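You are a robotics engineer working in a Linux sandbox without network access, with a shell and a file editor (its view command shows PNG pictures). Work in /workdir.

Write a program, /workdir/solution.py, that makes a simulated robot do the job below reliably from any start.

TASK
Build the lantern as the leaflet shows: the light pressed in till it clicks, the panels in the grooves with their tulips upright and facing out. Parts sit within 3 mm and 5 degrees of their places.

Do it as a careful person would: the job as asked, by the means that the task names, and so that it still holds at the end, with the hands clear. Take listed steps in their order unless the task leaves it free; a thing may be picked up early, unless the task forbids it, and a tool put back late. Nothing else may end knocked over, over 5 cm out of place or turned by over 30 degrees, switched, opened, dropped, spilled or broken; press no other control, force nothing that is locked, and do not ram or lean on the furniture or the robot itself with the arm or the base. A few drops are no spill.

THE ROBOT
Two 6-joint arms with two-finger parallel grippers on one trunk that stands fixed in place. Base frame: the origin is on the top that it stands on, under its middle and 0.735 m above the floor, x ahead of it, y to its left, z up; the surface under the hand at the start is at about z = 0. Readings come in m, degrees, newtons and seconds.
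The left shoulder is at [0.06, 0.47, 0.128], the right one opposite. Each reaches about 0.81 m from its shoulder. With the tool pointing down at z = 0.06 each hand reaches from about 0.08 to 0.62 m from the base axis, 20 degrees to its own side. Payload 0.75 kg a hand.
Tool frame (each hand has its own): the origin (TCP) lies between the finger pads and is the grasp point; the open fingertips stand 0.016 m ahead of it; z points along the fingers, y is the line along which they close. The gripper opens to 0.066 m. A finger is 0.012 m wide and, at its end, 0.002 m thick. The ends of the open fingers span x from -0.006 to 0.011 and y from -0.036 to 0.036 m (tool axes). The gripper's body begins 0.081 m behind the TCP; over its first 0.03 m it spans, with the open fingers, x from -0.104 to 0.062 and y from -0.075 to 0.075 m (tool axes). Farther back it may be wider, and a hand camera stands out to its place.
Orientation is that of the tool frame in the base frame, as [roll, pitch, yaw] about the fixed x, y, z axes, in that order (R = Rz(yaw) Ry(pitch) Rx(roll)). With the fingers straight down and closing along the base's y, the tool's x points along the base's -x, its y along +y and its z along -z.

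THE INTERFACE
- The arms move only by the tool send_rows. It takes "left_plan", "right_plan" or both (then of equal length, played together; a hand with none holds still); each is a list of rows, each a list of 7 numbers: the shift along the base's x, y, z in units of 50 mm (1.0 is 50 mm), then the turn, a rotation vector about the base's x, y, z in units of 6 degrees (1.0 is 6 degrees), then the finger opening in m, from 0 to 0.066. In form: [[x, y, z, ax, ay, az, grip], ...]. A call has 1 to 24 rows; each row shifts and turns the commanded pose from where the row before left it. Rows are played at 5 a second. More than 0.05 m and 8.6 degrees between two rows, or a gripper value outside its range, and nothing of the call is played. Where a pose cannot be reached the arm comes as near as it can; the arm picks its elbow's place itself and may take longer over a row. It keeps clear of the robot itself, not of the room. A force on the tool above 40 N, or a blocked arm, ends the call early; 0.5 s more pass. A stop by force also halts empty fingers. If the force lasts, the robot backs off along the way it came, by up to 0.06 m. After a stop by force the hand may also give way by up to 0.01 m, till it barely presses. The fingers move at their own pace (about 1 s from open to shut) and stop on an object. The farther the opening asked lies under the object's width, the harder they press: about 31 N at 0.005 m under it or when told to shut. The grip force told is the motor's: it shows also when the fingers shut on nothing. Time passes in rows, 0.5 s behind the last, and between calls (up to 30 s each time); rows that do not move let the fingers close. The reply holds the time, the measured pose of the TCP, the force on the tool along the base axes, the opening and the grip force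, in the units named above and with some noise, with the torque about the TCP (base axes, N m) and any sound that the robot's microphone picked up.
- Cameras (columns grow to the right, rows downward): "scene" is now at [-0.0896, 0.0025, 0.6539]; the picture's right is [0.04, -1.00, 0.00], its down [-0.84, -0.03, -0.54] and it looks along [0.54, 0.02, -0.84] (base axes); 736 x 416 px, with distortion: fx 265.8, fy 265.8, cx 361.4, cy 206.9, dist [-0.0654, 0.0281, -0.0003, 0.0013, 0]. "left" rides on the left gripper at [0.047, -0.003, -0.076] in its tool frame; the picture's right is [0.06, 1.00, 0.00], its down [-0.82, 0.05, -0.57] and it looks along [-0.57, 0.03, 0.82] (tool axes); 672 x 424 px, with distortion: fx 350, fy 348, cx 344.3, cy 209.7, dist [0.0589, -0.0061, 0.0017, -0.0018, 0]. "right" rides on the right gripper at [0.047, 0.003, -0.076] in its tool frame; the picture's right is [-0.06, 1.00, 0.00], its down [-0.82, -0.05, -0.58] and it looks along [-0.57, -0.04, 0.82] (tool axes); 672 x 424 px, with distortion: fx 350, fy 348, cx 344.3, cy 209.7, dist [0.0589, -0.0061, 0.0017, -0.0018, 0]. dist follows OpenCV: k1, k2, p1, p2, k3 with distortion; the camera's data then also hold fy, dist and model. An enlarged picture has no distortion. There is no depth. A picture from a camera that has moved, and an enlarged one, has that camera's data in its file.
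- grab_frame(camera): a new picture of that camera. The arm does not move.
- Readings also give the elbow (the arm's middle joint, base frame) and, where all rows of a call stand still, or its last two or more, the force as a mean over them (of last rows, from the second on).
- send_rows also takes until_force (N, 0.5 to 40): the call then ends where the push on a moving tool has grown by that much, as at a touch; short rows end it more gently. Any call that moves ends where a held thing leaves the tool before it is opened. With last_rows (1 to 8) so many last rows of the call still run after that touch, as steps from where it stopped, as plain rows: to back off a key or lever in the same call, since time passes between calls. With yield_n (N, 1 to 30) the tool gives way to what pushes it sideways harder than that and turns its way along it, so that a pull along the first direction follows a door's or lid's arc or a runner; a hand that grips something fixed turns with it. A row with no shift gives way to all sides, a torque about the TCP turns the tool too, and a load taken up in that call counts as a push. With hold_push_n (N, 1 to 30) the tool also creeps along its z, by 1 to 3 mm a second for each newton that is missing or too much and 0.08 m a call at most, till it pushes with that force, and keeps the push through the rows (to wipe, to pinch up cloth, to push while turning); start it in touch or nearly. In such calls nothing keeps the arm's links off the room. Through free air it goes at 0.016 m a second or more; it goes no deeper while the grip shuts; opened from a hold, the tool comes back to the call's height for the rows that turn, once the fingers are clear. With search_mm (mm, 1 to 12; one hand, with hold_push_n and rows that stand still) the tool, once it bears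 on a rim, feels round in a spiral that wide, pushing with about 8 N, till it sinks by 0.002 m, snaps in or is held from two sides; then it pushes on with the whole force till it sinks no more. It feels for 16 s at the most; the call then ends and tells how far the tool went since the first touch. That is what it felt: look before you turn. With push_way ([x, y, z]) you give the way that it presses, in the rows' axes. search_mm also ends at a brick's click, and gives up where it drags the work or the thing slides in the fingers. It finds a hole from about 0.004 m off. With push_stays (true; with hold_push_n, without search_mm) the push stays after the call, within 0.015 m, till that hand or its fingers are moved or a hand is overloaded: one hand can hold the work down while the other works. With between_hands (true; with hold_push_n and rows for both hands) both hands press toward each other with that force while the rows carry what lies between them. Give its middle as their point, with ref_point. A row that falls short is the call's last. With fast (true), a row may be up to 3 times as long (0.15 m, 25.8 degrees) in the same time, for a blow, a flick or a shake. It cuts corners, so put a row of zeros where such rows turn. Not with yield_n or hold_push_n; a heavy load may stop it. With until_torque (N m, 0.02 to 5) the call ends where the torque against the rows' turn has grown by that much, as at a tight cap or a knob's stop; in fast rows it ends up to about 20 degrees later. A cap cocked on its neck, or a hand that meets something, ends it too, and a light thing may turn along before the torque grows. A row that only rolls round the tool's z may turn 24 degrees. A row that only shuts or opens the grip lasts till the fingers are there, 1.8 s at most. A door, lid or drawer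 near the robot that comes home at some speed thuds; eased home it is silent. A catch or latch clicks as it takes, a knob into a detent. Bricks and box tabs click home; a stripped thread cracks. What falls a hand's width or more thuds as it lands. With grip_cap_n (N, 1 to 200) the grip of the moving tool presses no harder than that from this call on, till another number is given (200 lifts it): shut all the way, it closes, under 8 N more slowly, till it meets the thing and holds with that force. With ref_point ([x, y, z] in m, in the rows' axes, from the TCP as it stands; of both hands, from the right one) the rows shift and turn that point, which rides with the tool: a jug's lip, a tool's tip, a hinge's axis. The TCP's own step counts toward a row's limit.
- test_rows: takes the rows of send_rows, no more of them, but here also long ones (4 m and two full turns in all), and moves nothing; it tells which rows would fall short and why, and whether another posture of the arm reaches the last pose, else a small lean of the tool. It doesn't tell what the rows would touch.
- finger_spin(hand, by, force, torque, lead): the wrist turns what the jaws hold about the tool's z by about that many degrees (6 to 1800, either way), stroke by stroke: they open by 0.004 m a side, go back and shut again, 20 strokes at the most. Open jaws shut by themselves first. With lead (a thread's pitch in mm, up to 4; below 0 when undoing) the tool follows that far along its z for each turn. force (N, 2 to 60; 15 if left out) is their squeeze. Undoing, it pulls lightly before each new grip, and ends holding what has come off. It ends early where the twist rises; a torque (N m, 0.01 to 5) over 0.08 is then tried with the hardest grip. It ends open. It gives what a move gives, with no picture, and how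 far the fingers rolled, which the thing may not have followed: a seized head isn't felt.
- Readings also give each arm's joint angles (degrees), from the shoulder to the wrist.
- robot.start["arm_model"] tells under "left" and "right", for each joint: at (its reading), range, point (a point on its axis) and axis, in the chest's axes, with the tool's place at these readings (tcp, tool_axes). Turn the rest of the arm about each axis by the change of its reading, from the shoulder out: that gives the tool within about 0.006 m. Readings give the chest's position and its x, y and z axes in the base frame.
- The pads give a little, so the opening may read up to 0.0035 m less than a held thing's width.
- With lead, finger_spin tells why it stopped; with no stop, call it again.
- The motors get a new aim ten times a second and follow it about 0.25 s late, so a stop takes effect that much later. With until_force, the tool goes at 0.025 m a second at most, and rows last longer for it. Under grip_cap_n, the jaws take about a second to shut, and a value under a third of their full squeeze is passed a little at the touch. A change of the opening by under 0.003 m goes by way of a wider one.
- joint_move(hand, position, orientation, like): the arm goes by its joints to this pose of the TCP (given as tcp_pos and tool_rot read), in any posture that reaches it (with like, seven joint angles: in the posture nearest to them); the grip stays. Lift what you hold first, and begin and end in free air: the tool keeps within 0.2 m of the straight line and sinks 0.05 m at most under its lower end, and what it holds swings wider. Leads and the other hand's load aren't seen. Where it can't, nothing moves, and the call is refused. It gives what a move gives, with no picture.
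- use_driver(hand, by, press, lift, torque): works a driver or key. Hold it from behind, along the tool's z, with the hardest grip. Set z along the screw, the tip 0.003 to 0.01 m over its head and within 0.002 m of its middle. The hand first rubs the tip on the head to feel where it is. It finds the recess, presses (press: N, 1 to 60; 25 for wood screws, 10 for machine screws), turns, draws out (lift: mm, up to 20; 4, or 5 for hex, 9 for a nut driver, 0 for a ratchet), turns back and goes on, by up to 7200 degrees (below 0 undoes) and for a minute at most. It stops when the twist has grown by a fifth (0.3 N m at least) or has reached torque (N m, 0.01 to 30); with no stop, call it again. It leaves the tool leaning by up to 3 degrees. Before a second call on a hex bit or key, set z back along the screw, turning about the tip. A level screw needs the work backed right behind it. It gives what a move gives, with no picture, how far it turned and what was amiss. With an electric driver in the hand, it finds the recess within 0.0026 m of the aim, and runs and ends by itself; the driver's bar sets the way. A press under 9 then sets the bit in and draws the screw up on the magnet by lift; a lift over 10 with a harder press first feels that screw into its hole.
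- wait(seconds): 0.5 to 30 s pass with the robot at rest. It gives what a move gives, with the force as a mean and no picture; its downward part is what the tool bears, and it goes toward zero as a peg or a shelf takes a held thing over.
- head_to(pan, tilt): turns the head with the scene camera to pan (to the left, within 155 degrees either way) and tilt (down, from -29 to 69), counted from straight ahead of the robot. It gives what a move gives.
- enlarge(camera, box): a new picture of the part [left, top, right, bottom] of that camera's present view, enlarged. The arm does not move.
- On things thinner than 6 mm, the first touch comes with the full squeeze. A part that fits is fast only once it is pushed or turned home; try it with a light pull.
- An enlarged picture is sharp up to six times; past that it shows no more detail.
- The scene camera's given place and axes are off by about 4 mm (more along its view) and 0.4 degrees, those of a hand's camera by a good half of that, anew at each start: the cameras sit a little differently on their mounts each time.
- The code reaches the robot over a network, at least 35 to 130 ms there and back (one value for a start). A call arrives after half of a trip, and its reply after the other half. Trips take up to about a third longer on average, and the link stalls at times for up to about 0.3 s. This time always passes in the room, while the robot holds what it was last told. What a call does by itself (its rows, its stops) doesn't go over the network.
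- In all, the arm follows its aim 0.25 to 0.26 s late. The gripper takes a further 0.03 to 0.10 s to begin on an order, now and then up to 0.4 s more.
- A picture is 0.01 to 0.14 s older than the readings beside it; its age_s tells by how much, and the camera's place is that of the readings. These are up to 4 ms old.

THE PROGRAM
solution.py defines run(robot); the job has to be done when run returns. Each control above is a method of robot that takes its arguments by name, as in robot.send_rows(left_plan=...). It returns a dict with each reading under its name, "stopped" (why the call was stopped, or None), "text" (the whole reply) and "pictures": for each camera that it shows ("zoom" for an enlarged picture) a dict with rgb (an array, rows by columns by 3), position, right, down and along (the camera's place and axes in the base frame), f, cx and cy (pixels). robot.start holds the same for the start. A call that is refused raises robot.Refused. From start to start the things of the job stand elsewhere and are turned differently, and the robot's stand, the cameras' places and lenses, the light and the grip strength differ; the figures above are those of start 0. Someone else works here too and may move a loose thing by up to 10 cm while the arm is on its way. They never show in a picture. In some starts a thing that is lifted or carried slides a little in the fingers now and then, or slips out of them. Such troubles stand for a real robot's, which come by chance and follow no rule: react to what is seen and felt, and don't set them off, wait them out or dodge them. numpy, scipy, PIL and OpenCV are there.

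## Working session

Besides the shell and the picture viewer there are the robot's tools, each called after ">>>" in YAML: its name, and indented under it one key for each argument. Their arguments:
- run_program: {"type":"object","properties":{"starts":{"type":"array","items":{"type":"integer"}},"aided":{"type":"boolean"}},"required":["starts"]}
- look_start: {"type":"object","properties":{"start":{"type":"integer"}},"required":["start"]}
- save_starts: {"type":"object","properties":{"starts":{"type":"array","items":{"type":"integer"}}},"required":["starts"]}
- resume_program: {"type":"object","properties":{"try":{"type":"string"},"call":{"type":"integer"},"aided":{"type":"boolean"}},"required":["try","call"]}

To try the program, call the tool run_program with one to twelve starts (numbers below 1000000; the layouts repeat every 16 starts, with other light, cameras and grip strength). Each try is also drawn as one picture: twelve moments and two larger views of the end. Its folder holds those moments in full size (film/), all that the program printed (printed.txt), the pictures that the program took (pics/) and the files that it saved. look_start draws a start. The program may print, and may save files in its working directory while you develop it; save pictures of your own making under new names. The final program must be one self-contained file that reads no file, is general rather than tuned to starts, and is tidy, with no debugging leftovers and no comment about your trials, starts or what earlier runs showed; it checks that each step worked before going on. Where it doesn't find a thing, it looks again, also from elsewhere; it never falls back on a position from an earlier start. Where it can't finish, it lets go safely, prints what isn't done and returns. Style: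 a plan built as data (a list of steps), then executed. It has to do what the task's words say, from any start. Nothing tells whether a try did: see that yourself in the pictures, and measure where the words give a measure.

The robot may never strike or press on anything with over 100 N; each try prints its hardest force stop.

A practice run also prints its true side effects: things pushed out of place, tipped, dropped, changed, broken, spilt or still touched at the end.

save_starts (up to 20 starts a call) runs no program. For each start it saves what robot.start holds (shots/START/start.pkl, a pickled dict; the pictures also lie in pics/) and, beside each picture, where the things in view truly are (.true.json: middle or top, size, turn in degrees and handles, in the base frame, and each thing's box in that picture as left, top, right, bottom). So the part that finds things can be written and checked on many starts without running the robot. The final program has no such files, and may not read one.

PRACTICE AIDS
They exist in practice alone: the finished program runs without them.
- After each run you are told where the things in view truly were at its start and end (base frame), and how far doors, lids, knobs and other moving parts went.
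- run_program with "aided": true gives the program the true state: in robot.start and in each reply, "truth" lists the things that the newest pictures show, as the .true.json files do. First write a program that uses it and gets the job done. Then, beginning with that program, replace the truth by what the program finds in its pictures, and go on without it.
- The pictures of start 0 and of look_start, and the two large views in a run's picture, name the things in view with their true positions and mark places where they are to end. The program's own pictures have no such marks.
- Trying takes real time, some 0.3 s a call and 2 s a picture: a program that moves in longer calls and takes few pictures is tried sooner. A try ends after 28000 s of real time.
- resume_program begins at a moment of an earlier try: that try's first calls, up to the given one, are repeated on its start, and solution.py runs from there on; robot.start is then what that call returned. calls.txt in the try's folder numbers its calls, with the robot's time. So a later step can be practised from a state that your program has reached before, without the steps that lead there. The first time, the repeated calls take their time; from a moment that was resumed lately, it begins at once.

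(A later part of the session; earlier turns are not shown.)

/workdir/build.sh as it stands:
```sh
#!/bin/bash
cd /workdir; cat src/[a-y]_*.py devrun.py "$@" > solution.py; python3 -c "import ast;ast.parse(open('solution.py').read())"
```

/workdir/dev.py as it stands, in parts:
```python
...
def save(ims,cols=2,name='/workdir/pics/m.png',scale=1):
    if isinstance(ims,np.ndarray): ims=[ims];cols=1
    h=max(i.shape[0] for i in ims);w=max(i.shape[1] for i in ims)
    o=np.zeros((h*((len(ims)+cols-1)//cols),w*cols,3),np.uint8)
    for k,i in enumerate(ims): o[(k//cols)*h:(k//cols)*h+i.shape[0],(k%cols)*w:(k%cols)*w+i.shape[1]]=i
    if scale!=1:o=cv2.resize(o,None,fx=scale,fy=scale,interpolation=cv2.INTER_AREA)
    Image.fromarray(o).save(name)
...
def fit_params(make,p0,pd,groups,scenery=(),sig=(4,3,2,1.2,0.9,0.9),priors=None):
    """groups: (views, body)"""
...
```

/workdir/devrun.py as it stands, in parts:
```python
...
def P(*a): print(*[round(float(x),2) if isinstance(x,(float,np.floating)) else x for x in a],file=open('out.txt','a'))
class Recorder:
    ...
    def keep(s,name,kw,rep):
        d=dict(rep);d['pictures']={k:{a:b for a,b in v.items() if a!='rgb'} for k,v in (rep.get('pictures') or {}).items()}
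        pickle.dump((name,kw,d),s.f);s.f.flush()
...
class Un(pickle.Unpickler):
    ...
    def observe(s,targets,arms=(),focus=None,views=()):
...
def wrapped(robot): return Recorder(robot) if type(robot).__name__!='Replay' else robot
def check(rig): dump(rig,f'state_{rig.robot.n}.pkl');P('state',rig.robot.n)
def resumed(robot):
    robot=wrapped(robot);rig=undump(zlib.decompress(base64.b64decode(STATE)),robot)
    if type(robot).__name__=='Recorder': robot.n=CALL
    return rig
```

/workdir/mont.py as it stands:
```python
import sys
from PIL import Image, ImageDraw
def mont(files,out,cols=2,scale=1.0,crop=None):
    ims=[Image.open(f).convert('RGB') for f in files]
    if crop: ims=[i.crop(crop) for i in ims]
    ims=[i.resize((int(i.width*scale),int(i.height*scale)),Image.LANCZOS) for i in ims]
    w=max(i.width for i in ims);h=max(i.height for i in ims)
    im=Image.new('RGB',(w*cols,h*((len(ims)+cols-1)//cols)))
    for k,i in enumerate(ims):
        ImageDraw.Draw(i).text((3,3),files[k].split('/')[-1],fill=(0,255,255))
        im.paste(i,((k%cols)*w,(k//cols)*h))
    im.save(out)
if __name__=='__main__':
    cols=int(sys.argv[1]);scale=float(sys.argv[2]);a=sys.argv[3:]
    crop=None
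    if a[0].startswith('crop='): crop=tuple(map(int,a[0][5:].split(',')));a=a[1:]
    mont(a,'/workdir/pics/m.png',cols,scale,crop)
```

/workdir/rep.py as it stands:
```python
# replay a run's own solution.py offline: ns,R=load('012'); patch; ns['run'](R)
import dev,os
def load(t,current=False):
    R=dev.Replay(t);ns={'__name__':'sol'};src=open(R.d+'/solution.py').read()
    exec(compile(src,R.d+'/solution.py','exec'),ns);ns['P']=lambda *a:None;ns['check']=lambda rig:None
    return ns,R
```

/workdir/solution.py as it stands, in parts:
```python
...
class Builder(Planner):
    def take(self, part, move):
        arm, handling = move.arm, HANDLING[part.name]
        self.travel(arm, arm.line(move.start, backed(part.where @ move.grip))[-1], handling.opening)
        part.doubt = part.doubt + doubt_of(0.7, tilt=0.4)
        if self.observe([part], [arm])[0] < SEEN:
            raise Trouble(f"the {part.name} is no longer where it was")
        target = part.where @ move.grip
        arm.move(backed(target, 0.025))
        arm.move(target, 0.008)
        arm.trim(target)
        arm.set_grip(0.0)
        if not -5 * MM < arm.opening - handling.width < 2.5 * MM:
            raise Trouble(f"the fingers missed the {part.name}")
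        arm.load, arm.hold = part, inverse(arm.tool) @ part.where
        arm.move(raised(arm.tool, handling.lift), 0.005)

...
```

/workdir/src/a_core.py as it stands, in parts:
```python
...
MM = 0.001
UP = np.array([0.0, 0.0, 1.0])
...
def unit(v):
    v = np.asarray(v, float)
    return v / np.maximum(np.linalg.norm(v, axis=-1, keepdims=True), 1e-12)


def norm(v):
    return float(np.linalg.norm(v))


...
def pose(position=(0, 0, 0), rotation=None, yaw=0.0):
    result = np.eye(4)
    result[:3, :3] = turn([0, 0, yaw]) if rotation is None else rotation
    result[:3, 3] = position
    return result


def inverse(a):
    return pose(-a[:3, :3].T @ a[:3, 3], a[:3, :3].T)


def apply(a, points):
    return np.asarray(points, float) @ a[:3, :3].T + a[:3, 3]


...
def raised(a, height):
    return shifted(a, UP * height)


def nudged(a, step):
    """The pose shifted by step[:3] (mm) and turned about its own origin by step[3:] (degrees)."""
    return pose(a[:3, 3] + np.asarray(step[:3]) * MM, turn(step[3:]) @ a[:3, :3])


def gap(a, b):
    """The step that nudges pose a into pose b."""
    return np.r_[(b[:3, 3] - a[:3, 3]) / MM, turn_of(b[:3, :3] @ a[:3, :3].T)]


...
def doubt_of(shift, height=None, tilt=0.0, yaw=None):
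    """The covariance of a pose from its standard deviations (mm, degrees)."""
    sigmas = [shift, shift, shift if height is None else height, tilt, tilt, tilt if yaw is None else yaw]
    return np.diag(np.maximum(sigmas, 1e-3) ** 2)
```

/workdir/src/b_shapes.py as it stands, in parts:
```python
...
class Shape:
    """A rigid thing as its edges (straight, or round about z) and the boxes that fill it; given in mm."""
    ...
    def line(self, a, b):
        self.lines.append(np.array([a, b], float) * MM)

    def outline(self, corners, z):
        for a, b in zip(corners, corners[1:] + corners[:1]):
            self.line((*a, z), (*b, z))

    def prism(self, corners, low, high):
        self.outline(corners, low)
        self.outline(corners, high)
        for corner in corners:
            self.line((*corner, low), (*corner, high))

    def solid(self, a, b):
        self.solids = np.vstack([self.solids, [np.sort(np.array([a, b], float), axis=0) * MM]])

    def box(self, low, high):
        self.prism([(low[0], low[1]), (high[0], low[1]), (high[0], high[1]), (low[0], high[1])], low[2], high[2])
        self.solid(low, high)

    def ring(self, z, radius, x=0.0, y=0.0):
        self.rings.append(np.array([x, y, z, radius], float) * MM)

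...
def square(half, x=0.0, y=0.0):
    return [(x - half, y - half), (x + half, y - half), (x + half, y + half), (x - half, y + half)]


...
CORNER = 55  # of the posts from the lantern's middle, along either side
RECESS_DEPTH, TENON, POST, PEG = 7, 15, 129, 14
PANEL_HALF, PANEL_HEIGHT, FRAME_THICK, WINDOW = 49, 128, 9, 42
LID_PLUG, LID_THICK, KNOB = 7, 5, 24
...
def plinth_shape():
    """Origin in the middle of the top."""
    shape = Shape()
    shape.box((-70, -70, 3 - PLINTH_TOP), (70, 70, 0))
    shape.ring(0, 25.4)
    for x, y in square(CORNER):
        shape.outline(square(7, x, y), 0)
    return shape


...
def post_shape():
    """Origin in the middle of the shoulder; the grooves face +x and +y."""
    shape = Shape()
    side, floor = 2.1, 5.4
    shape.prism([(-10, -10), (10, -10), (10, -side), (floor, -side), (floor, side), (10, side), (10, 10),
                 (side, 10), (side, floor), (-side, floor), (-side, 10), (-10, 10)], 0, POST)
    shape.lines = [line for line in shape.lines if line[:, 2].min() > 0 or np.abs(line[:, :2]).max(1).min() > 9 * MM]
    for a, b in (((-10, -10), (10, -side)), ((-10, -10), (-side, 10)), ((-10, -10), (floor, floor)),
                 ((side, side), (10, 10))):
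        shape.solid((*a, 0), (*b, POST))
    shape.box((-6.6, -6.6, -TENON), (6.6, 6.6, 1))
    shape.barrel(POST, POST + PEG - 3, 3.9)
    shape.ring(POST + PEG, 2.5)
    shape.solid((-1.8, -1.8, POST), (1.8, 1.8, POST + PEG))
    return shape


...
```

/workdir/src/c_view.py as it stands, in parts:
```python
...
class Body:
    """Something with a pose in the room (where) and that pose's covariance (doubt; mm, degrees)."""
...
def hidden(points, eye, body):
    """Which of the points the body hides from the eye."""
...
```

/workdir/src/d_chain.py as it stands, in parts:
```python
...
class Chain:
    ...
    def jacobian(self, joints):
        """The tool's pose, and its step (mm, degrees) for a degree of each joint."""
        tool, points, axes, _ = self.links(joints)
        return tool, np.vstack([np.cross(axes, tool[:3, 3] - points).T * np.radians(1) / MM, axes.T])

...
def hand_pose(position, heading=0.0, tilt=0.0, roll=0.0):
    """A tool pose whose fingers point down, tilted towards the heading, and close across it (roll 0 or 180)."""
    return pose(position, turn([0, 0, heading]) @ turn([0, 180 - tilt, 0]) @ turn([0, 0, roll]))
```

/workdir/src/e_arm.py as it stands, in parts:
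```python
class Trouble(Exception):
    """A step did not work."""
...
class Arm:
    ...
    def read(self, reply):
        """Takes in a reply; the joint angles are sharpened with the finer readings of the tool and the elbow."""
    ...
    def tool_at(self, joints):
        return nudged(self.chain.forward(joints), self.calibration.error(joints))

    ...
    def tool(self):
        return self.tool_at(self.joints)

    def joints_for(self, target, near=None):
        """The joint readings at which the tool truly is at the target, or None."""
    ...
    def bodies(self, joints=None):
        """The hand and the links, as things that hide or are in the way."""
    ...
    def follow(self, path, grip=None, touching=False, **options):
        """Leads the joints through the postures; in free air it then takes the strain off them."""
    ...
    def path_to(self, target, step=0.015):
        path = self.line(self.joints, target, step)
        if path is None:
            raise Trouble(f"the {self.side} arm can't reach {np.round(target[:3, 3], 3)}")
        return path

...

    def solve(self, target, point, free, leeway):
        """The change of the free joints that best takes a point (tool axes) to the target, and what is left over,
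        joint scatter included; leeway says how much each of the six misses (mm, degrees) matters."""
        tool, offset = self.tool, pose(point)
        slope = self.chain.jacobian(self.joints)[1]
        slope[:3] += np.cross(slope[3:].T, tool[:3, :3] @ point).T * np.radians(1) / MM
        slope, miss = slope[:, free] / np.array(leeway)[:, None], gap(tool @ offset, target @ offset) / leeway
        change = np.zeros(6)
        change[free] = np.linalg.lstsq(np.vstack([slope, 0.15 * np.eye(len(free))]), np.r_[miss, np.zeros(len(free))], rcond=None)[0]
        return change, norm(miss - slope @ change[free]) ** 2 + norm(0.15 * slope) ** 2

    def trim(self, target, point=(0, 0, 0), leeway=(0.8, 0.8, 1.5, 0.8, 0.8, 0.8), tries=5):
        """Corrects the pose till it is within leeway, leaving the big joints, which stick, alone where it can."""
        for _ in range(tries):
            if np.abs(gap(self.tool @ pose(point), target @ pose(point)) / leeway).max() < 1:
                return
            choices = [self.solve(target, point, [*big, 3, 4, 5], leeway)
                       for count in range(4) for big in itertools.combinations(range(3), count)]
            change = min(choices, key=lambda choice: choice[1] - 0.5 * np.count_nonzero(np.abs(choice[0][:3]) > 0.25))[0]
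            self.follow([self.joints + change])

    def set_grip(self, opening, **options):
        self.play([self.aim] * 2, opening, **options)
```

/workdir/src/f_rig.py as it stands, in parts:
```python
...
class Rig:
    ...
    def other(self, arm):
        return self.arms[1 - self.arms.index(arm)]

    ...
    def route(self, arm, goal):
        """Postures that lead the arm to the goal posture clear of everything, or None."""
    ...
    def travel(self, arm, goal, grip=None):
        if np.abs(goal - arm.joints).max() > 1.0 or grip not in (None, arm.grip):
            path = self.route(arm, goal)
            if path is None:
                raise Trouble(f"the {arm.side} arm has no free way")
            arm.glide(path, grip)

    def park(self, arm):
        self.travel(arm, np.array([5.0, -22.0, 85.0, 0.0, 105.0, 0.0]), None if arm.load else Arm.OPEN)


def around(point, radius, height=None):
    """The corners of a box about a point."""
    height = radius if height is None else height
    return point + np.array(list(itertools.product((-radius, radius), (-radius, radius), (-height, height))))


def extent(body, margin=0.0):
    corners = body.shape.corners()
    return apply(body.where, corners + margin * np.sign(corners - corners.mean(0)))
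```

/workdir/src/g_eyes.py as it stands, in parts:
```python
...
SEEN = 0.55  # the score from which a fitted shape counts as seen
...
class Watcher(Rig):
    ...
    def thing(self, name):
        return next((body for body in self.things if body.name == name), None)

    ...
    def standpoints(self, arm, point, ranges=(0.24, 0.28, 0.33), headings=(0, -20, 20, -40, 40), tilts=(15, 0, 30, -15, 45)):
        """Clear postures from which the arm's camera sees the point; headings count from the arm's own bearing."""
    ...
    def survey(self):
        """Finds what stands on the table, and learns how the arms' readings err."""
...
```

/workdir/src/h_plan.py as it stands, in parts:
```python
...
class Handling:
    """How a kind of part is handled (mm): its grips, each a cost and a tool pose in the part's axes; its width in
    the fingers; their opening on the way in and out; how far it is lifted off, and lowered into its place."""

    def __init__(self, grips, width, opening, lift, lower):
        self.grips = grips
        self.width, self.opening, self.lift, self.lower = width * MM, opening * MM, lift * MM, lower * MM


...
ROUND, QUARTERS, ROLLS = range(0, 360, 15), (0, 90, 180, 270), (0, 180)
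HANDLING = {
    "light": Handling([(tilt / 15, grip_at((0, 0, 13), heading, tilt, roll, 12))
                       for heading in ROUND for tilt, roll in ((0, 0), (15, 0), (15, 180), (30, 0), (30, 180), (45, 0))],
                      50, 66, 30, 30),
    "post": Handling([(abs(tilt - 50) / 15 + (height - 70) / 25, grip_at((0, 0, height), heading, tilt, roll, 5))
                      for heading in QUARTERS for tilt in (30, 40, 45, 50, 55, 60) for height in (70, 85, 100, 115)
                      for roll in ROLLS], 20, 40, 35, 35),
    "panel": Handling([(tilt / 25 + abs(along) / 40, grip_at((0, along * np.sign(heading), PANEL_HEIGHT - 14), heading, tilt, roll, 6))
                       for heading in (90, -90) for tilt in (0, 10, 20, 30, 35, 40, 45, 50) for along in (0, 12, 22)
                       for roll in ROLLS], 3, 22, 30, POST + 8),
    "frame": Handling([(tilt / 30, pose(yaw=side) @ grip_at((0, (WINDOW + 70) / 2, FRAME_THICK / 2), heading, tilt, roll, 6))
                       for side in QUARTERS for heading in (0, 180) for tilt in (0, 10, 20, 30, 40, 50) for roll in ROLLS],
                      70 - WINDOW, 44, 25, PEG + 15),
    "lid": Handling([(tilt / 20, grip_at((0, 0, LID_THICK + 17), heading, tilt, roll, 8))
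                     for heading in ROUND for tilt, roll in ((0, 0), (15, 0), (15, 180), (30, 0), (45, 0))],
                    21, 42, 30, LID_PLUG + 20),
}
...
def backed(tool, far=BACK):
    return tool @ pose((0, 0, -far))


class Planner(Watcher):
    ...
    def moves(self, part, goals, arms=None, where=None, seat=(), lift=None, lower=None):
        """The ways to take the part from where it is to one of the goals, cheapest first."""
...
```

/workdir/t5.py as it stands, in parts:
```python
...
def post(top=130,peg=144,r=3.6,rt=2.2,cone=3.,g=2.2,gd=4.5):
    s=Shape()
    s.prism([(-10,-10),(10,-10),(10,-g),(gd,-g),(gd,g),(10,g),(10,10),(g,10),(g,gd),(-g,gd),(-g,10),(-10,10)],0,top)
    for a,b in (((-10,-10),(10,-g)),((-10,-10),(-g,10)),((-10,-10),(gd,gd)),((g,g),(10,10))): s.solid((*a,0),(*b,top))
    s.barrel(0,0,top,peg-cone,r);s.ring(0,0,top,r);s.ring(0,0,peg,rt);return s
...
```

```bash
cd /workdir && sed -n '8,$p' runs/016_start0/out.txt; python3 mont.py 1 0.9 $(ls runs/016_start0/o*.jpg | tail -1)
```

```text
state 37
1.83 [ 84.15  13.46 114.25 -61.31  63.34 -62.9 ] [47.08 27.29 91.2  58.36 37.66 93.78] [ 0.36 -0.02  0.03]
  obs 41 post 0.92 [ 0.3  0.1 -0.4 -0.   0.  -0.1] l[-2.6  0.9 -1.5  0.3  0.2 -0. ] 0.6s
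  trim 43 [-0.6  1.5  1. ] -> [-0.2  0.2 -1.5] [ 0.2 -0.2 -0.3] 1
opening 19.1
  obs 48 post 0.91 [-0.1 -0.1  0.5 -0.5  0.1  0.2] l[ 0.3  0.2 -0.  -0.  -0.1  0. ] 0.5s
True
  obs 55 post 0.92 [ 2.3  1.2  0.7 -0.4 -0.2  0.2] l[ 2.2  1.4  0.4 -0.3 -0.   0.4] r[-0.5 -0.2 -0.6 -0.2  0.1  0.1] 1.0s
  obs 58 post 0.82 [ 0.1 -0.   0.   0.1  0.  -0.5] r[-0.   0.   0.  -0.1  0.  -0. ] 0.3s
state 58
[[ 0.    0.3   0.   -0.1 ]
 [ 1.56  0.18  0.78  0.04]
 [ 1.3   0.14  0.78 -0.13]
 [ 4.12  0.07  1.48  0.04]
 [ 7.84  0.15  1.69 -0.05]
 [-0.    0.25 -0.   -0.04]]
[[ 0.    0.15  0.    0.09]
 [ 1.39  0.2   0.78 -0.09]
 [ 1.43  0.22  0.93  0.02]
 [ 2.15  0.13  1.37 -0.08]
 [ 4.65  0.04  1.41 -0.06]
 [-0.    0.28 -0.    0.09]]
```

View /workdir/pics/m.png

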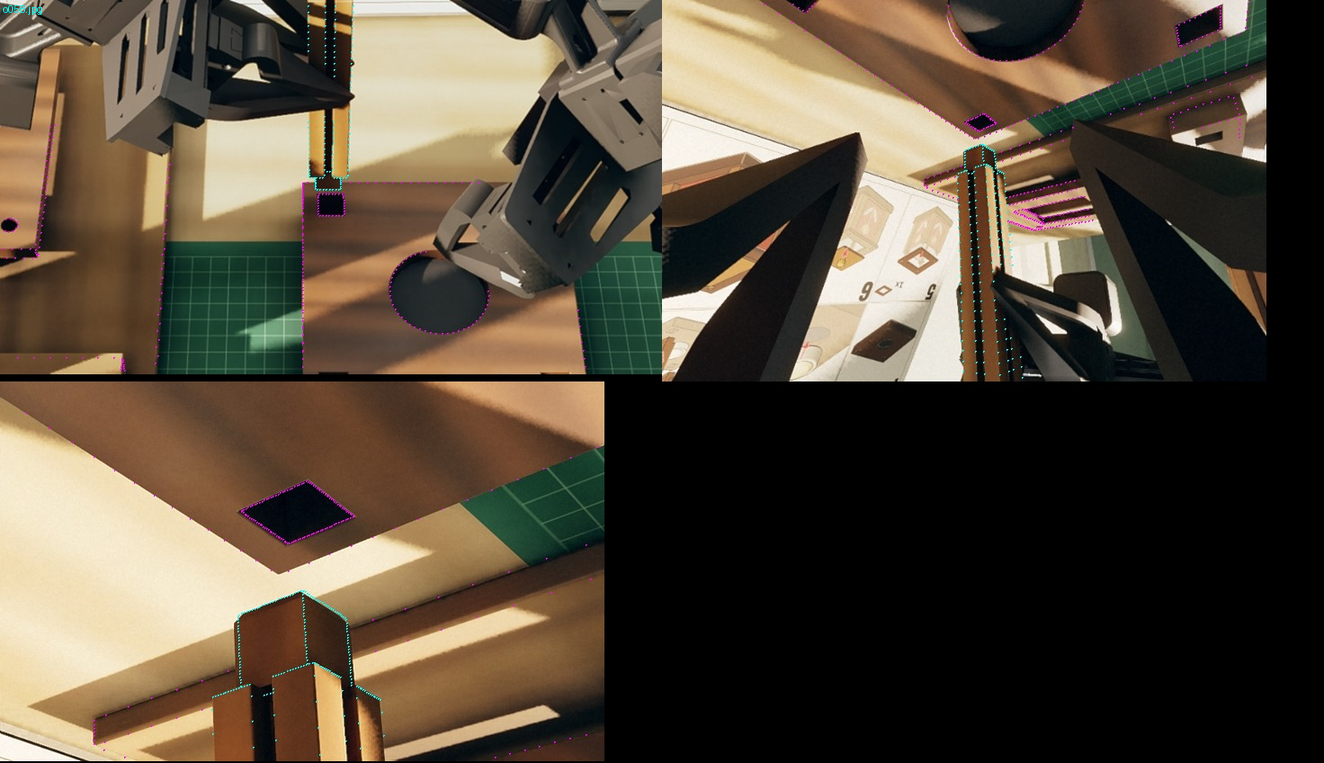

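```bash
cd /workdir && cat > t12.py <<'EOF'
from rep import *
from dev import *
ns,R=load('016');keep=[];o=ns['Watcher'].observe
def obs(s,*a,**k):
    r=o(s,*a,**k);keep.append((s,s.views));return r
ns['Watcher'].observe=obs;ns['run'](R);rig,V=keep[-1];post=rig.part
def mk(w,L,c,ch,side,half):
    s=Shape();s.prism([(-half,-half),(half,-half),(half,-side),(half,side),(half,half),(side,half),(-side,half),(-half,half)],0,129);s.solid((-half,-half,0),(half,half,129))
    for x,y in square(w): s.line((x,y,0),(x,y,-L+ch))
    s.outline(square(w-c),-L);s.solid((-w,-w,-L+ch),(w,w,1));s.solid((c-w,c-w,-L),(w-c,w-c,0));return s
print(fit_params(mk,[6.9,15.5,.7,1.5,2.1,10],[.5,1,.5,.01,.3,.2],[(V,Body('p',None,post.where,doubt_of(.5,tilt=.3)))],sig=(3,2,1.2,.9)))
def mp(h,r,c,lo):
    s=Shape();s.box((-70,-70,lo),(70,70,0));s.ring(0,r)
    for x,y in square(c): s.outline(square(h,x,y),0)
    return s
print(fit_params(mp,[7.2,25.4,55,-25],[.5,.5,.3,2],[(V+keep[-2][1],Body('p',None,rig.thing('plinth').where,doubt_of(.5,tilt=.3)))],[post],sig=(3,2,1.2,.9)))
save(cv2.resize(V[2].rgb[80:400,200:480],None,fx=2.5,fy=2.5,interpolation=cv2.INTER_CUBIC)[::-1,::-1].copy())
EOF
python3 t12.py
```

```text
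(array([ 7.03, 15.05,  1.02,  1.5 ,  2.07,  9.93]), array([0.03, 0.21, 0.25, 0.01, 0.06, 0.04]))
(array([  7.24,  25.54,  55.1 , -24.85]), array([0.04, 0.07, 0.05, 1.76]))
```

View /workdir/pics/m.png

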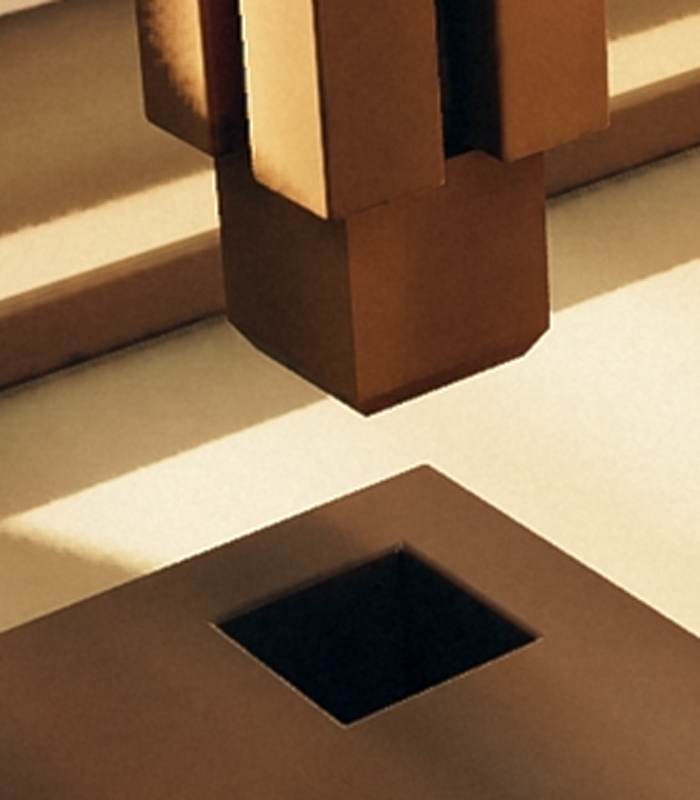

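```bash
cd /workdir
python3 - <<'EOF'
s=open('/workdir/src/b_shapes.py').read()
s=s.replace("shape.ring(0, 25.4)","shape.ring(0, 25.5)").replace("square(7, x, y)","square(7.25, x, y)")
s=s.replace("    shape.box((-6.6, -6.6, -TENON), (6.6, 6.6, 1))\n","    shape.box((-7, -7, 1.2 - TENON), (7, 7, 1))\n")
open('/workdir/src/b_shapes.py','w').write(s)

s=open('/workdir/src/e_arm.py').read()
s=s.replace("def solve(self, target, point, free, leeway):","def solve(self, joints, target, point, free, leeway):")
s=s.replace('''        tool, offset = self.tool, pose(point)
        slope = self.chain.jacobian(self.joints)[1]''','''        tool, offset = self.tool_at(joints), pose(point)
        slope = self.chain.jacobian(joints)[1]''').replace("self.solve(target, point, [*big","self.solve(self.joints, target, point, [*big")
s=s.replace('''    def set_grip(''','''    def swing(self, joints, height):
        """The change of the shoulder alone that raises the tool by about this height."""
        return np.eye(6)[1] * height / MM / self.chain.jacobian(joints)[1][2, 1]

    def stab(self, target, point, depth, leeway):
        """Aims with the wrist, then lowers the point through the target with the shoulder alone."""
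        landing = self.joints
        for _ in range(2):
            landing = landing + self.solve(landing, target, point, [1, 3, 4, 5], leeway)[0]
        start, end = np.where(np.arange(6) == 1, self.joints, landing), landing - self.swing(landing, depth)
        self.follow(list(np.linspace(start, end, int(abs(end[1] - start[1]) / 0.3) + 2)), touching=True)

    def set_grip(''')
open('/workdir/src/e_arm.py','w').write(s)

s=open('/workdir/src/h_plan.py').read()
s=s.replace('''the fingers; their opening on the way in and out; how far it is lifted off, and lowered into its place."""

    def __init__(self, grips, width, opening, lift, lower):
        self.grips = grips
        self.width, self.opening, self.lift, self.lower = width * MM, opening * MM, lift * MM, lower * MM
''','''the fingers and their opening on the way in and out; how far it is lifted off; from how high it is lowered into
    its place; how high over that place it meets the mouth that guides it, and with which of its heights (tip)."""

    def __init__(self, grips, width, opening, lift, lower, mouth, tip, leeway):
        self.grips, self.tip, self.leeway = grips, UP * tip * MM, leeway
        self.width, self.opening, self.lift, self.lower, self.mouth = np.array([width, opening, lift, lower, mouth]) * MM
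''')
s=s.replace("50, 66, 30, 30)","50, 66, 30, 28, RECESS_DEPTH, 0, (0.7, 0.7, 2, 1, 1, 3))")
s=s.replace("20, 40, 35, 35)","20, 40, 35, 33, TENON, -TENON, (0.7, 0.7, 2, 0.8, 0.8, 1))")
s=s.replace("3, 22, 30, POST + 8)","3, 22, 30, POST + PEG + 10, POST, 0, (0.7, 0.7, 2, 0.7, 0.7, 0.4))")
s=s.replace("44, 25, PEG + 15)","44, 25, PEG + 18, PEG, 0, (0.7, 0.7, 2, 0.6, 0.6, 0.4))")
s=s.replace("21, 42, 30, LID_PLUG + 20)","21, 42, 30, LID_PLUG + 22, LID_PLUG, -LID_PLUG, (0.7, 0.7, 2, 1, 1, 0.6))")
open('/workdir/src/h_plan.py','w').write(s)
EOF
cat > src/i_work.py <<'EOF'

# ---------------------------------------------------------------- handling the parts
class Step:
    """One part to be fitted: its kind, and the poses in the plinth's axes that all make its place."""

    def __init__(self, title, name, position, side=0, turns=(0,)):
        self.title, self.name, self.part = title, name, None
        self.places = [pose(yaw=side) @ pose(np.array(position) * MM, yaw=yaw) for yaw in turns]


class Builder(Planner):
    """Takes the parts and fits them."""

    def __init__(self, robot):
        super().__init__(robot)
        self.fitted = {}  # for each part in the lantern, its place in the plinth's axes

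    def goals(self, step):
        return [self.thing("plinth").where @ place for place in step.places]

    def guides(self, part, goal):
        """The fitted parts that guide this one into its place."""
        name, reach = {"panel": ("post", 0.07), "frame": ("post", 0.1), "lid": ("frame", 0.1)}.get(part.name, ("", 0))
        return [other for other in self.fitted if other.name == name and norm(other.where[:2, 3] - goal[:2, 3]) < reach]

    def guided(self, part, place):
        """The place as the guiding parts offer it, where they truly stand."""
        plinth = self.thing("plinth").where
        guides = self.guides(part, plinth @ place)
        if not guides:
            return plinth @ place
        marks = np.array([(0, 0, POST)] if len(guides) > 1 else [(*corner, 0) for corner in square(WINDOW)]) * MM
        meant = np.vstack([apply(self.fitted[guide], marks) for guide in guides]) @ [1, 1j, 0]
        seen = np.vstack([apply(inverse(plinth) @ guide.where, marks) for guide in guides]) @ [1, 1j, 0]
        shift, yaw = (seen.mean() - meant.mean()) / MM, np.angle(np.vdot(meant - meant.mean(), seen), deg=True)
        return plinth @ nudged(place, [shift.real, shift.imag, 0, 0, 0, yaw])

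    def choose(self, step):
        """The loose part and the move that suit the step best."""
        loose = [body for body in self.things if body.name == step.name and body not in self.fitted]
        seat = [self.thing("plinth")] if step.name == "light" else []
        options = [(part, next(self.moves(part, self.goals(step), seat=seat), None)) for part in loose]
        options = [option for option in options if option[1]]
        if not options:
            raise Trouble(f"no arm can bring a {step.name} to its place")
        return min(options, key=lambda option: option[1].cost)

    def take(self, part, move):
        arm, handling = move.arm, HANDLING[part.name]
        self.travel(arm, arm.line(move.start, backed(part.where @ move.grip))[-1], handling.opening)
        part.doubt = part.doubt + doubt_of(0.7, tilt=0.4)
        if self.observe([part], [arm])[0] < SEEN:
            raise Trouble(f"the {part.name} is no longer where it was")
        target = part.where @ move.grip
        arm.move(backed(target, 0.025))
        arm.move(target, 0.008)
        arm.trim(target)
        arm.set_grip(0.0)
        if not -5 * MM < arm.opening - handling.width < 2.5 * MM:
            raise Trouble(f"the fingers missed the {part.name}")
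        arm.load, arm.hold = part, inverse(arm.tool) @ part.where
        arm.move(raised(arm.tool, handling.lift), 0.005)
        self.check_load(arm)

    def check_load(self, arm, watchers=(), guides=(), focus=None, doubt=1.5):
        """Finds how the part truly sits in the hand."""
        arm.load.doubt = doubt_of(doubt, tilt=doubt, yaw=0 if arm.load.name == "light" else doubt)
        for guide in guides:
            guide.doubt = doubt_of(0.4, tilt=0.4)
        if self.observe([arm.load, *guides], [arm, *watchers], focus)[0] < SEEN:
            raise Trouble(f"the {arm.load.name} is not in the hand as it should be")

    def post_watcher(self, worker, points, postures):
        """Takes the idle hand to where its camera sees the points, out of the worker's way; returns it in a list."""
        arm, middle = self.other(worker), points.mean(0)
        busy = [body for joints in postures for body in worker.bodies(joints)]
        self.fixtures += busy
        options = []
        for joints in itertools.islice(self.standpoints(arm, middle, (0.22, 0.27, 0.32), (0, -30, 30, -55, 55), (35, 50, 20)), 14):
            eye = (arm.tool_at(joints) @ arm.mount)[:3, 3]
            blind = np.any([hidden(points, eye, body) for body in busy[:5] + self.things], axis=0).mean()
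            shading = np.any([hidden(points, self.head.where[:3, 3], body) for body in arm.bodies(joints)], axis=0).mean()
            alike = unit(eye - middle) @ unit(self.head.where[:3, 3] - middle)
            options.append((2 * blind + 2 * shading + 2 * norm(eye - middle) + alike ** 2 + (joints[3] / 110) ** 2, joints))
        del self.fixtures[-len(busy):]
        for _, joints in sorted(options, key=lambda option: option[0])[:3]:
            if self.route(arm, joints):
                self.travel(arm, joints)
                return [arm]
        return []

    def put(self, part, move):
        """Carries the part to its place and leads it in."""
        arm, handling = move.arm, HANDLING[part.name]
        place = inverse(self.thing("plinth").where) @ move.goal
        above = arm.joints_for(raised(move.goal, handling.lower) @ inverse(arm.hold), move.end)
        if above is None:
            raise Trouble(f"the {part.name} can't be held over its place")
        self.travel(arm, above)
        corners = part.shape.corners()
        rim = apply(raised(move.goal, handling.mouth), corners * [1, 1, 0] + handling.tip)
        rim += (rim - rim.mean(0)) * 0.01 / np.abs(corners[:, :2]).max() + np.where(corners[:, 2:] > 0.005, 0.012, 0.002) * UP
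        watchers = self.post_watcher(arm, rim, [above, move.end])
        guides, focus = self.guides(part, move.goal), np.vstack([around(point, 0.022) for point in rim])
        self.check_load(arm, watchers, guides, np.vstack([focus, extent(part)]), 2.5)
        for _ in range(8):
            if self.enter(arm, place, lambda: self.check_load(arm, watchers, guides, focus, 0.8)):
                break
        else:
            raise Trouble(f"the {part.name} does not go in")
        self.push_home(arm, place)
        self.let_go(arm)
        return place, watchers

    def height(self, part, place):
        """How high the part's tip is over its place."""
        tip = HANDLING[part.name].tip
        return (apply(part.where, tip) - apply(self.thing("plinth").where @ place, tip))[2]

    def enter(self, arm, place, look):
        """One try to get the held part's tip into the mouth; tells whether it went in."""
        part, handling = arm.load, HANDLING[arm.load.name]

        def mouth():
            return raised(self.guided(part, place), handling.mouth) @ inverse(arm.hold)

        landing = arm.path_to(mouth())[-1]
        hover = arm.tool_at(landing + arm.swing(landing, (PEG + 3 if part.name == "panel" else 6) * MM))
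        arm.move(hover, 0.006)
        arm.trim(hover, apply(arm.hold, handling.tip), handling.leeway)
        look()
        arm.stab(mouth(), apply(arm.hold, handling.tip), 7 * MM, np.multiply(handling.leeway, [0.3, 0.3, 0.3, 1, 1, 1]))
        P('  stab',gap(mouth()@arm.hold@pose(handling.tip),part.where@pose(handling.tip)).round(1),arm.force)
        look()
        P('  seen',gap(mouth()@arm.hold@pose(handling.tip),part.where@pose(handling.tip)).round(1))
        return self.height(part, place) < handling.mouth - 2.5 * MM

    def push_home(self, arm, place):
        """Leads the held part down to its seat."""
        part = arm.load
        while True:
            before = self.height(part, place)
            aimed = max(before - 0.025, -0.003)
            arm.follow(arm.path_to(raised(self.guided(part, place), aimed) @ inverse(arm.hold), 0.004), touching=True)
            P('  push',aimed/MM,gap(self.guided(part,place),part.where).round(1),arm.force)
            if self.height(part, place) < 1.5 * MM or before - self.height(part, place) < 1 * MM:
                return

    def let_go(self, arm):
        """Eases the hand, opens it and takes it away from the part."""
        handling = HANDLING[arm.load.name]
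        arm.follow([arm.joints], touching=True)
        arm.load = None
        arm.set_grip(handling.opening)
        arm.move(backed(arm.tool), 0.008)

    def press_light(self, arm, light):
        """Presses on the light till it clicks."""
        top = hand_pose(apply(light.where, (0, 0, 0.028))) 
        top = pose(top[:3, 3], arm.tool[:3, :3]) @ pose((-3 * MM, 0, -16 * MM))
        arm.move(raised(top, 0.012), grip=0.008)
        arm.trim(raised(top, 0.012))
        for depth in range(8, 40, 4):
            if "snap" in self.heard or arm.force[2] > 34:
                break
            arm.follow(arm.path_to(raised(top, -depth * MM), 0.004 if depth == 8 else 0.1)[-6:], touching=True)
            P('  press',depth,gap(top,arm.tool).round(1),arm.force,self.heard)
        arm.move(raised(top, 0.03))
        if "snap" not in self.heard:
            raise Trouble("the light has not clicked")

    def fit_part(self, step):
        self.heard = ""
        part, move = self.choose(step)
        P(step.title,move.arm.side,move.cost,move.start.round(),move.end.round())
        self.park(self.other(move.arm))
        self.take(part, move)
        place, watchers = self.put(part, move)
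        if step.name == "light":
            self.press_light(move.arm, part)
        goal = self.thing("plinth").where @ place
        part.where, part.doubt = goal, doubt_of(1, 2, 1, 0 if step.name == "light" else 1)
        seen = self.observe([part], [move.arm, *watchers])[0]
        off = gap(goal, part.where)
        P('  DONE',off.round(1),self.heard)
        if seen < SEEN or norm(off[:3]) > 2 or norm(off[3:]) > 4:
            raise Trouble(f"the {step.title} does not sit in its place")
        self.fitted[part] = place

EOF
cat > src/z_main.py <<'EOF'

def plan():
    """The leaflet's steps; posts and panels begin with the place that is farthest from the arm that brings them."""
    corners = (("far right", 90), ("near right", 0), ("far left", 180), ("near left", 270))
    sides = (("left", 270), ("far", 180), ("near", 0), ("right", 90))
    return [Step("light", "light", (0, 0, -RECESS_DEPTH), turns=ROUND),
            *[Step(f"{where} post", "post", (-CORNER, -CORNER, 0), side) for where, side in corners],
            *[Step(f"{where} panel", "panel", (-CORNER, 0, 0), side) for where, side in sides],
            Step("top frame", "frame", (0, 0, POST), turns=QUARTERS),
            Step("lid", "lid", (0, 0, POST + FRAME_THICK), turns=QUARTERS)]

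EOF
cat > e1.py <<'EOF'
def run(robot):
    if 'STATE' in globals(): rig=resumed(robot)
    else: rig=Builder(wrapped(robot));rig.survey();check(rig)
    try:
        for step in plan()[len(rig.fitted):]:
            rig.fit_part(step);check(rig)
    except Exception: P(traceback.format_exc()[-700:])
EOF
./build.sh src/z_main.py e1.py
```

```text
(no output)
```

>>> run_program:
  starts: [0]
  aided: true

```text
start 0: the program ran to its end; ended at 180 s after 146 calls; force stops 0; side effects: ln light is still touched; picture: runs/017_start0/film.png
truly, at the start (base frame, m): lantern plinth middle [0.316, -0.075, 0.014], turned -90.0 degrees; grooved post middle [0.261, 0.301, 0.089], turned 0.0 degrees; tulip panel middle [0.264, -0.295, 0.073], turned -90.0 degrees; grooved post middle [0.261, 0.237, 0.089], turned 0.0 degrees; tulip panel middle [0.334, -0.295, 0.073], turned -90.0 degrees; grooved post middle [0.261, 0.173, 0.089], turned -180.0 degrees; tulip panel middle [0.404, -0.295, 0.073], turned -90.0 degrees; grooved post middle [0.261, 0.109, 0.089], turned -90.0 degrees; tulip panel middle [0.474, -0.295, 0.073], turned -90.0 degrees; top frame middle [0.411, 0.205, 0.026], turned -90.0 degrees; lantern lid middle [0.515, -0.477, 0.027], turned -18.0 degrees; puck light middle [0.235, -0.401, 0.023], turned 140.0 degrees; post board middle [0.366, 0.205, 0.013], turned -90.0 degrees; panel board middle [0.366, -0.355, 0.013], turned -90.0 degrees; lantern leaflet middle [0.629, -0.024, 0.133], turned -89.0 degrees
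truly, at the end (base frame, m): lantern plinth middle [0.317, -0.073, 0.014], turned -90.0 degrees; grooved post middle [0.261, 0.301, 0.089], turned 0.0 degrees; tulip panel middle [0.264, -0.295, 0.073], turned -90.0 degrees; grooved post middle [0.261, 0.237, 0.089], turned 0.0 degrees; tulip panel middle [0.334, -0.295, 0.073], turned -90.0 degrees; grooved post middle [0.261, 0.173, 0.089], turned -180.0 degrees; tulip panel middle [0.404, -0.295, 0.073], turned -90.0 degrees; grooved post middle [0.261, 0.109, 0.089], turned -90.0 degrees; tulip panel middle [0.474, -0.295, 0.073], turned -90.0 degrees; top frame middle [0.411, 0.205, 0.026], turned -90.0 degrees; puck light middle [0.317, -0.073, 0.039], turned 170.0 degrees; post board middle [0.366, 0.205, 0.013], turned -90.0 degrees; lantern leaflet middle [0.629, -0.024, 0.133], turned -89.0 degrees; panel board middle [0.366, -0.355, 0.013], turned -90.0 degrees
```

```bash
cd /workdir; sed -n '8,$p' runs/017_start0/out.txt | sed 's/  */ /g; s/ [lr]\[.*//' | head -150
```

```text
state 37
light right 1.08 [ 19. -18. 149. 4. 49. 1.] [55. 29. 84. 4. 67. 7.]
 obs 43 light 0.80 [ 1.7 1.8 2.8 0.3 -0.2 -0. ]
 trim 45 [ 1.5 0.4 -0.1] -> [0.1 0.4 0.3] [-0.1 0.2 -0.1] 1
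 obs 50 light 0.70 [ 0.1 0.6 0.6 -0.1 -0.2 -0. ]
 obs 58 light 0.83 [ 0.6 -0.7 -1.1 0.1 0.2 0. ]
 trim 59 [ 0.2 -1.8 -1. ] -> [ 0.1 0. -0.9] [ 0.2 0.2 -0.1] 1
 obs 64 light 0.82 [-0.1 0.1 0. -0.1 0. -0. ]
 stab [ 0.4 0.3 -1.9 -0.1 0.3 0.2] [-3.8 -5.9 5.7]
 obs 69 light 0.81 [-0.1 0.1 -0.1 0.2 0.1 0. ]
 seen [ 0.1 -0.1 -2. 0.1 0.4 0.2]
 trim 70 [ 1.7 -0. 0.9] -> [-0.1 -0. 0.9] [0.1 0.2 0. ] 1
 obs 75 light 0.84 [ 0.1 -0. 0.1 -0. -0.1 -0. ]
 stab [ 0.2 -0.1 -2.1 -0.4 0.4 0. ] [-4.6 -7. 5.2]
 obs 80 light 0.81 [-0.1 0.1 0. 0.2 -0. 0. ]
 seen [ 0.1 -0.1 -2. -0.2 0.4 0. ]
 trim 81 [-0.3 -1.4 -1.4] -> [ 0. -0.6 -1. ] [-0. 0.2 -0.2] 2
 obs 87 light 0.83 [-0.1 -0.1 -0.1 -0.2 -0. -0. ]
 stab [ 0.2 0.3 -1.5 0. 0.1 0. ] [-1.7 -3.1 5.6]
 obs 92 light 0.81 [ 0. -0.1 -0.1 0.2 0. 0. ]
 seen [ 0.1 -0.1 -1.6 0.2 0.2 0. ]
 trim 93 [2.7 2.2 2.5] -> [-0.7 -0.6 -0.1] [-0.3 0.6 -0. ] 2
 obs 99 light 0.83 [-0.1 0.1 0.1 -0.2 -0. -0. ]
 stab [ 0.3 -0.2 -1.7 -0.6 0.4 0.3] [-2.8 -3.7 6.6]
 obs 104 light 0.82 [-0.1 0.2 -0.2 0.3 0. 0. ]
 seen [ 0.1 -0.1 -1.9 -0.3 0.4 0.3]
 trim 105 [ 0.9 0.3 -1.4] -> [-0.5 0.4 -1.5] [ 0.1 0.3 -0.1] 1
 obs 110 light 0.83 [ 0.1 -0.3 0.3 -0.4 -0. -0. ]
 stab [ 0.5 0.3 -1.5 -0.3 0.2 0.2] [-4.4 -5.2 5. ]
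 obs 115 light 0.81 [-0. 0.2 -0.2 0.3 -0. 0. ]
 seen [ 0.1 -0. -1.7 -0. 0.1 0.2]
 trim 116 [ 0.4 -0.5 -0.4] -> [ 0.4 -0.5 -0.4] [-0.1 -0.1 -0.1] 0
 obs 120 light 0.83 [-0. -0.3 0.2 -0.2 0.1 -0. ]
 stab [ 0. 0.1 -1. 0. 0.2 0. ] [-0.7 -1.2 4.8]
 obs 125 light 0.82 [ 0.2 0.3 -0.4 0.1 -0.1 -0. ]
 seen [ 0.1 -0. -1.5 0.1 0.1 0. ]
 trim 126 [1.2 0.9 1. ] -> [-0.5 0.6 1.2] [ 0.1 0.4 -0. ] 1
 obs 131 light 0.83 [-0.2 -0.1 0.3 -0.1 0.1 0. ]
 stab [ 0.1 -0. -1.9 -0.7 0.6 0.3] [-2.1 -1.7 7.5]
 obs 136 light 0.82 [ 0. -0. -0.4 0.1 0.1 0. ]
 seen [ 0.1 -0.1 -2.4 -0.6 0.7 0.4]
 trim 137 [ 0.4 0.2 -0.5] -> [ 0.4 0.2 -0.5] [ 0.2 -0.2 0. ] 0
 obs 141 light 0.84 [ 0.2 0.1 0.5 -0. -0.2 -0. ]
 stab [ 0.2 0.1 -1.6 -0.1 -0.1 -0.1] [-3.7 -5.4 5.1]
 obs 146 light 0.82 [-0.1 -0.1 -0.2 0.1 -0. 0. ]
 seen [ 0.1 -0.1 -1.8 -0.1 -0.1 -0.1]
Traceback (most recent call last):
 File "solution.py", line 1707, in run
 rig.fit_part(step);check(rig)
 ~~~~~~~~~~~~^^^^^^
 File "solution.py", line 1621, in fit_part
 place, watchers = self.put(part, move)
 ~~~~~~~~^^^^^^^^^^^^
 File "solution.py", line 1553, in put
 raise Trouble(f"the {part.name} does not go in")
<run_path>.Trouble: the light does not go in
```

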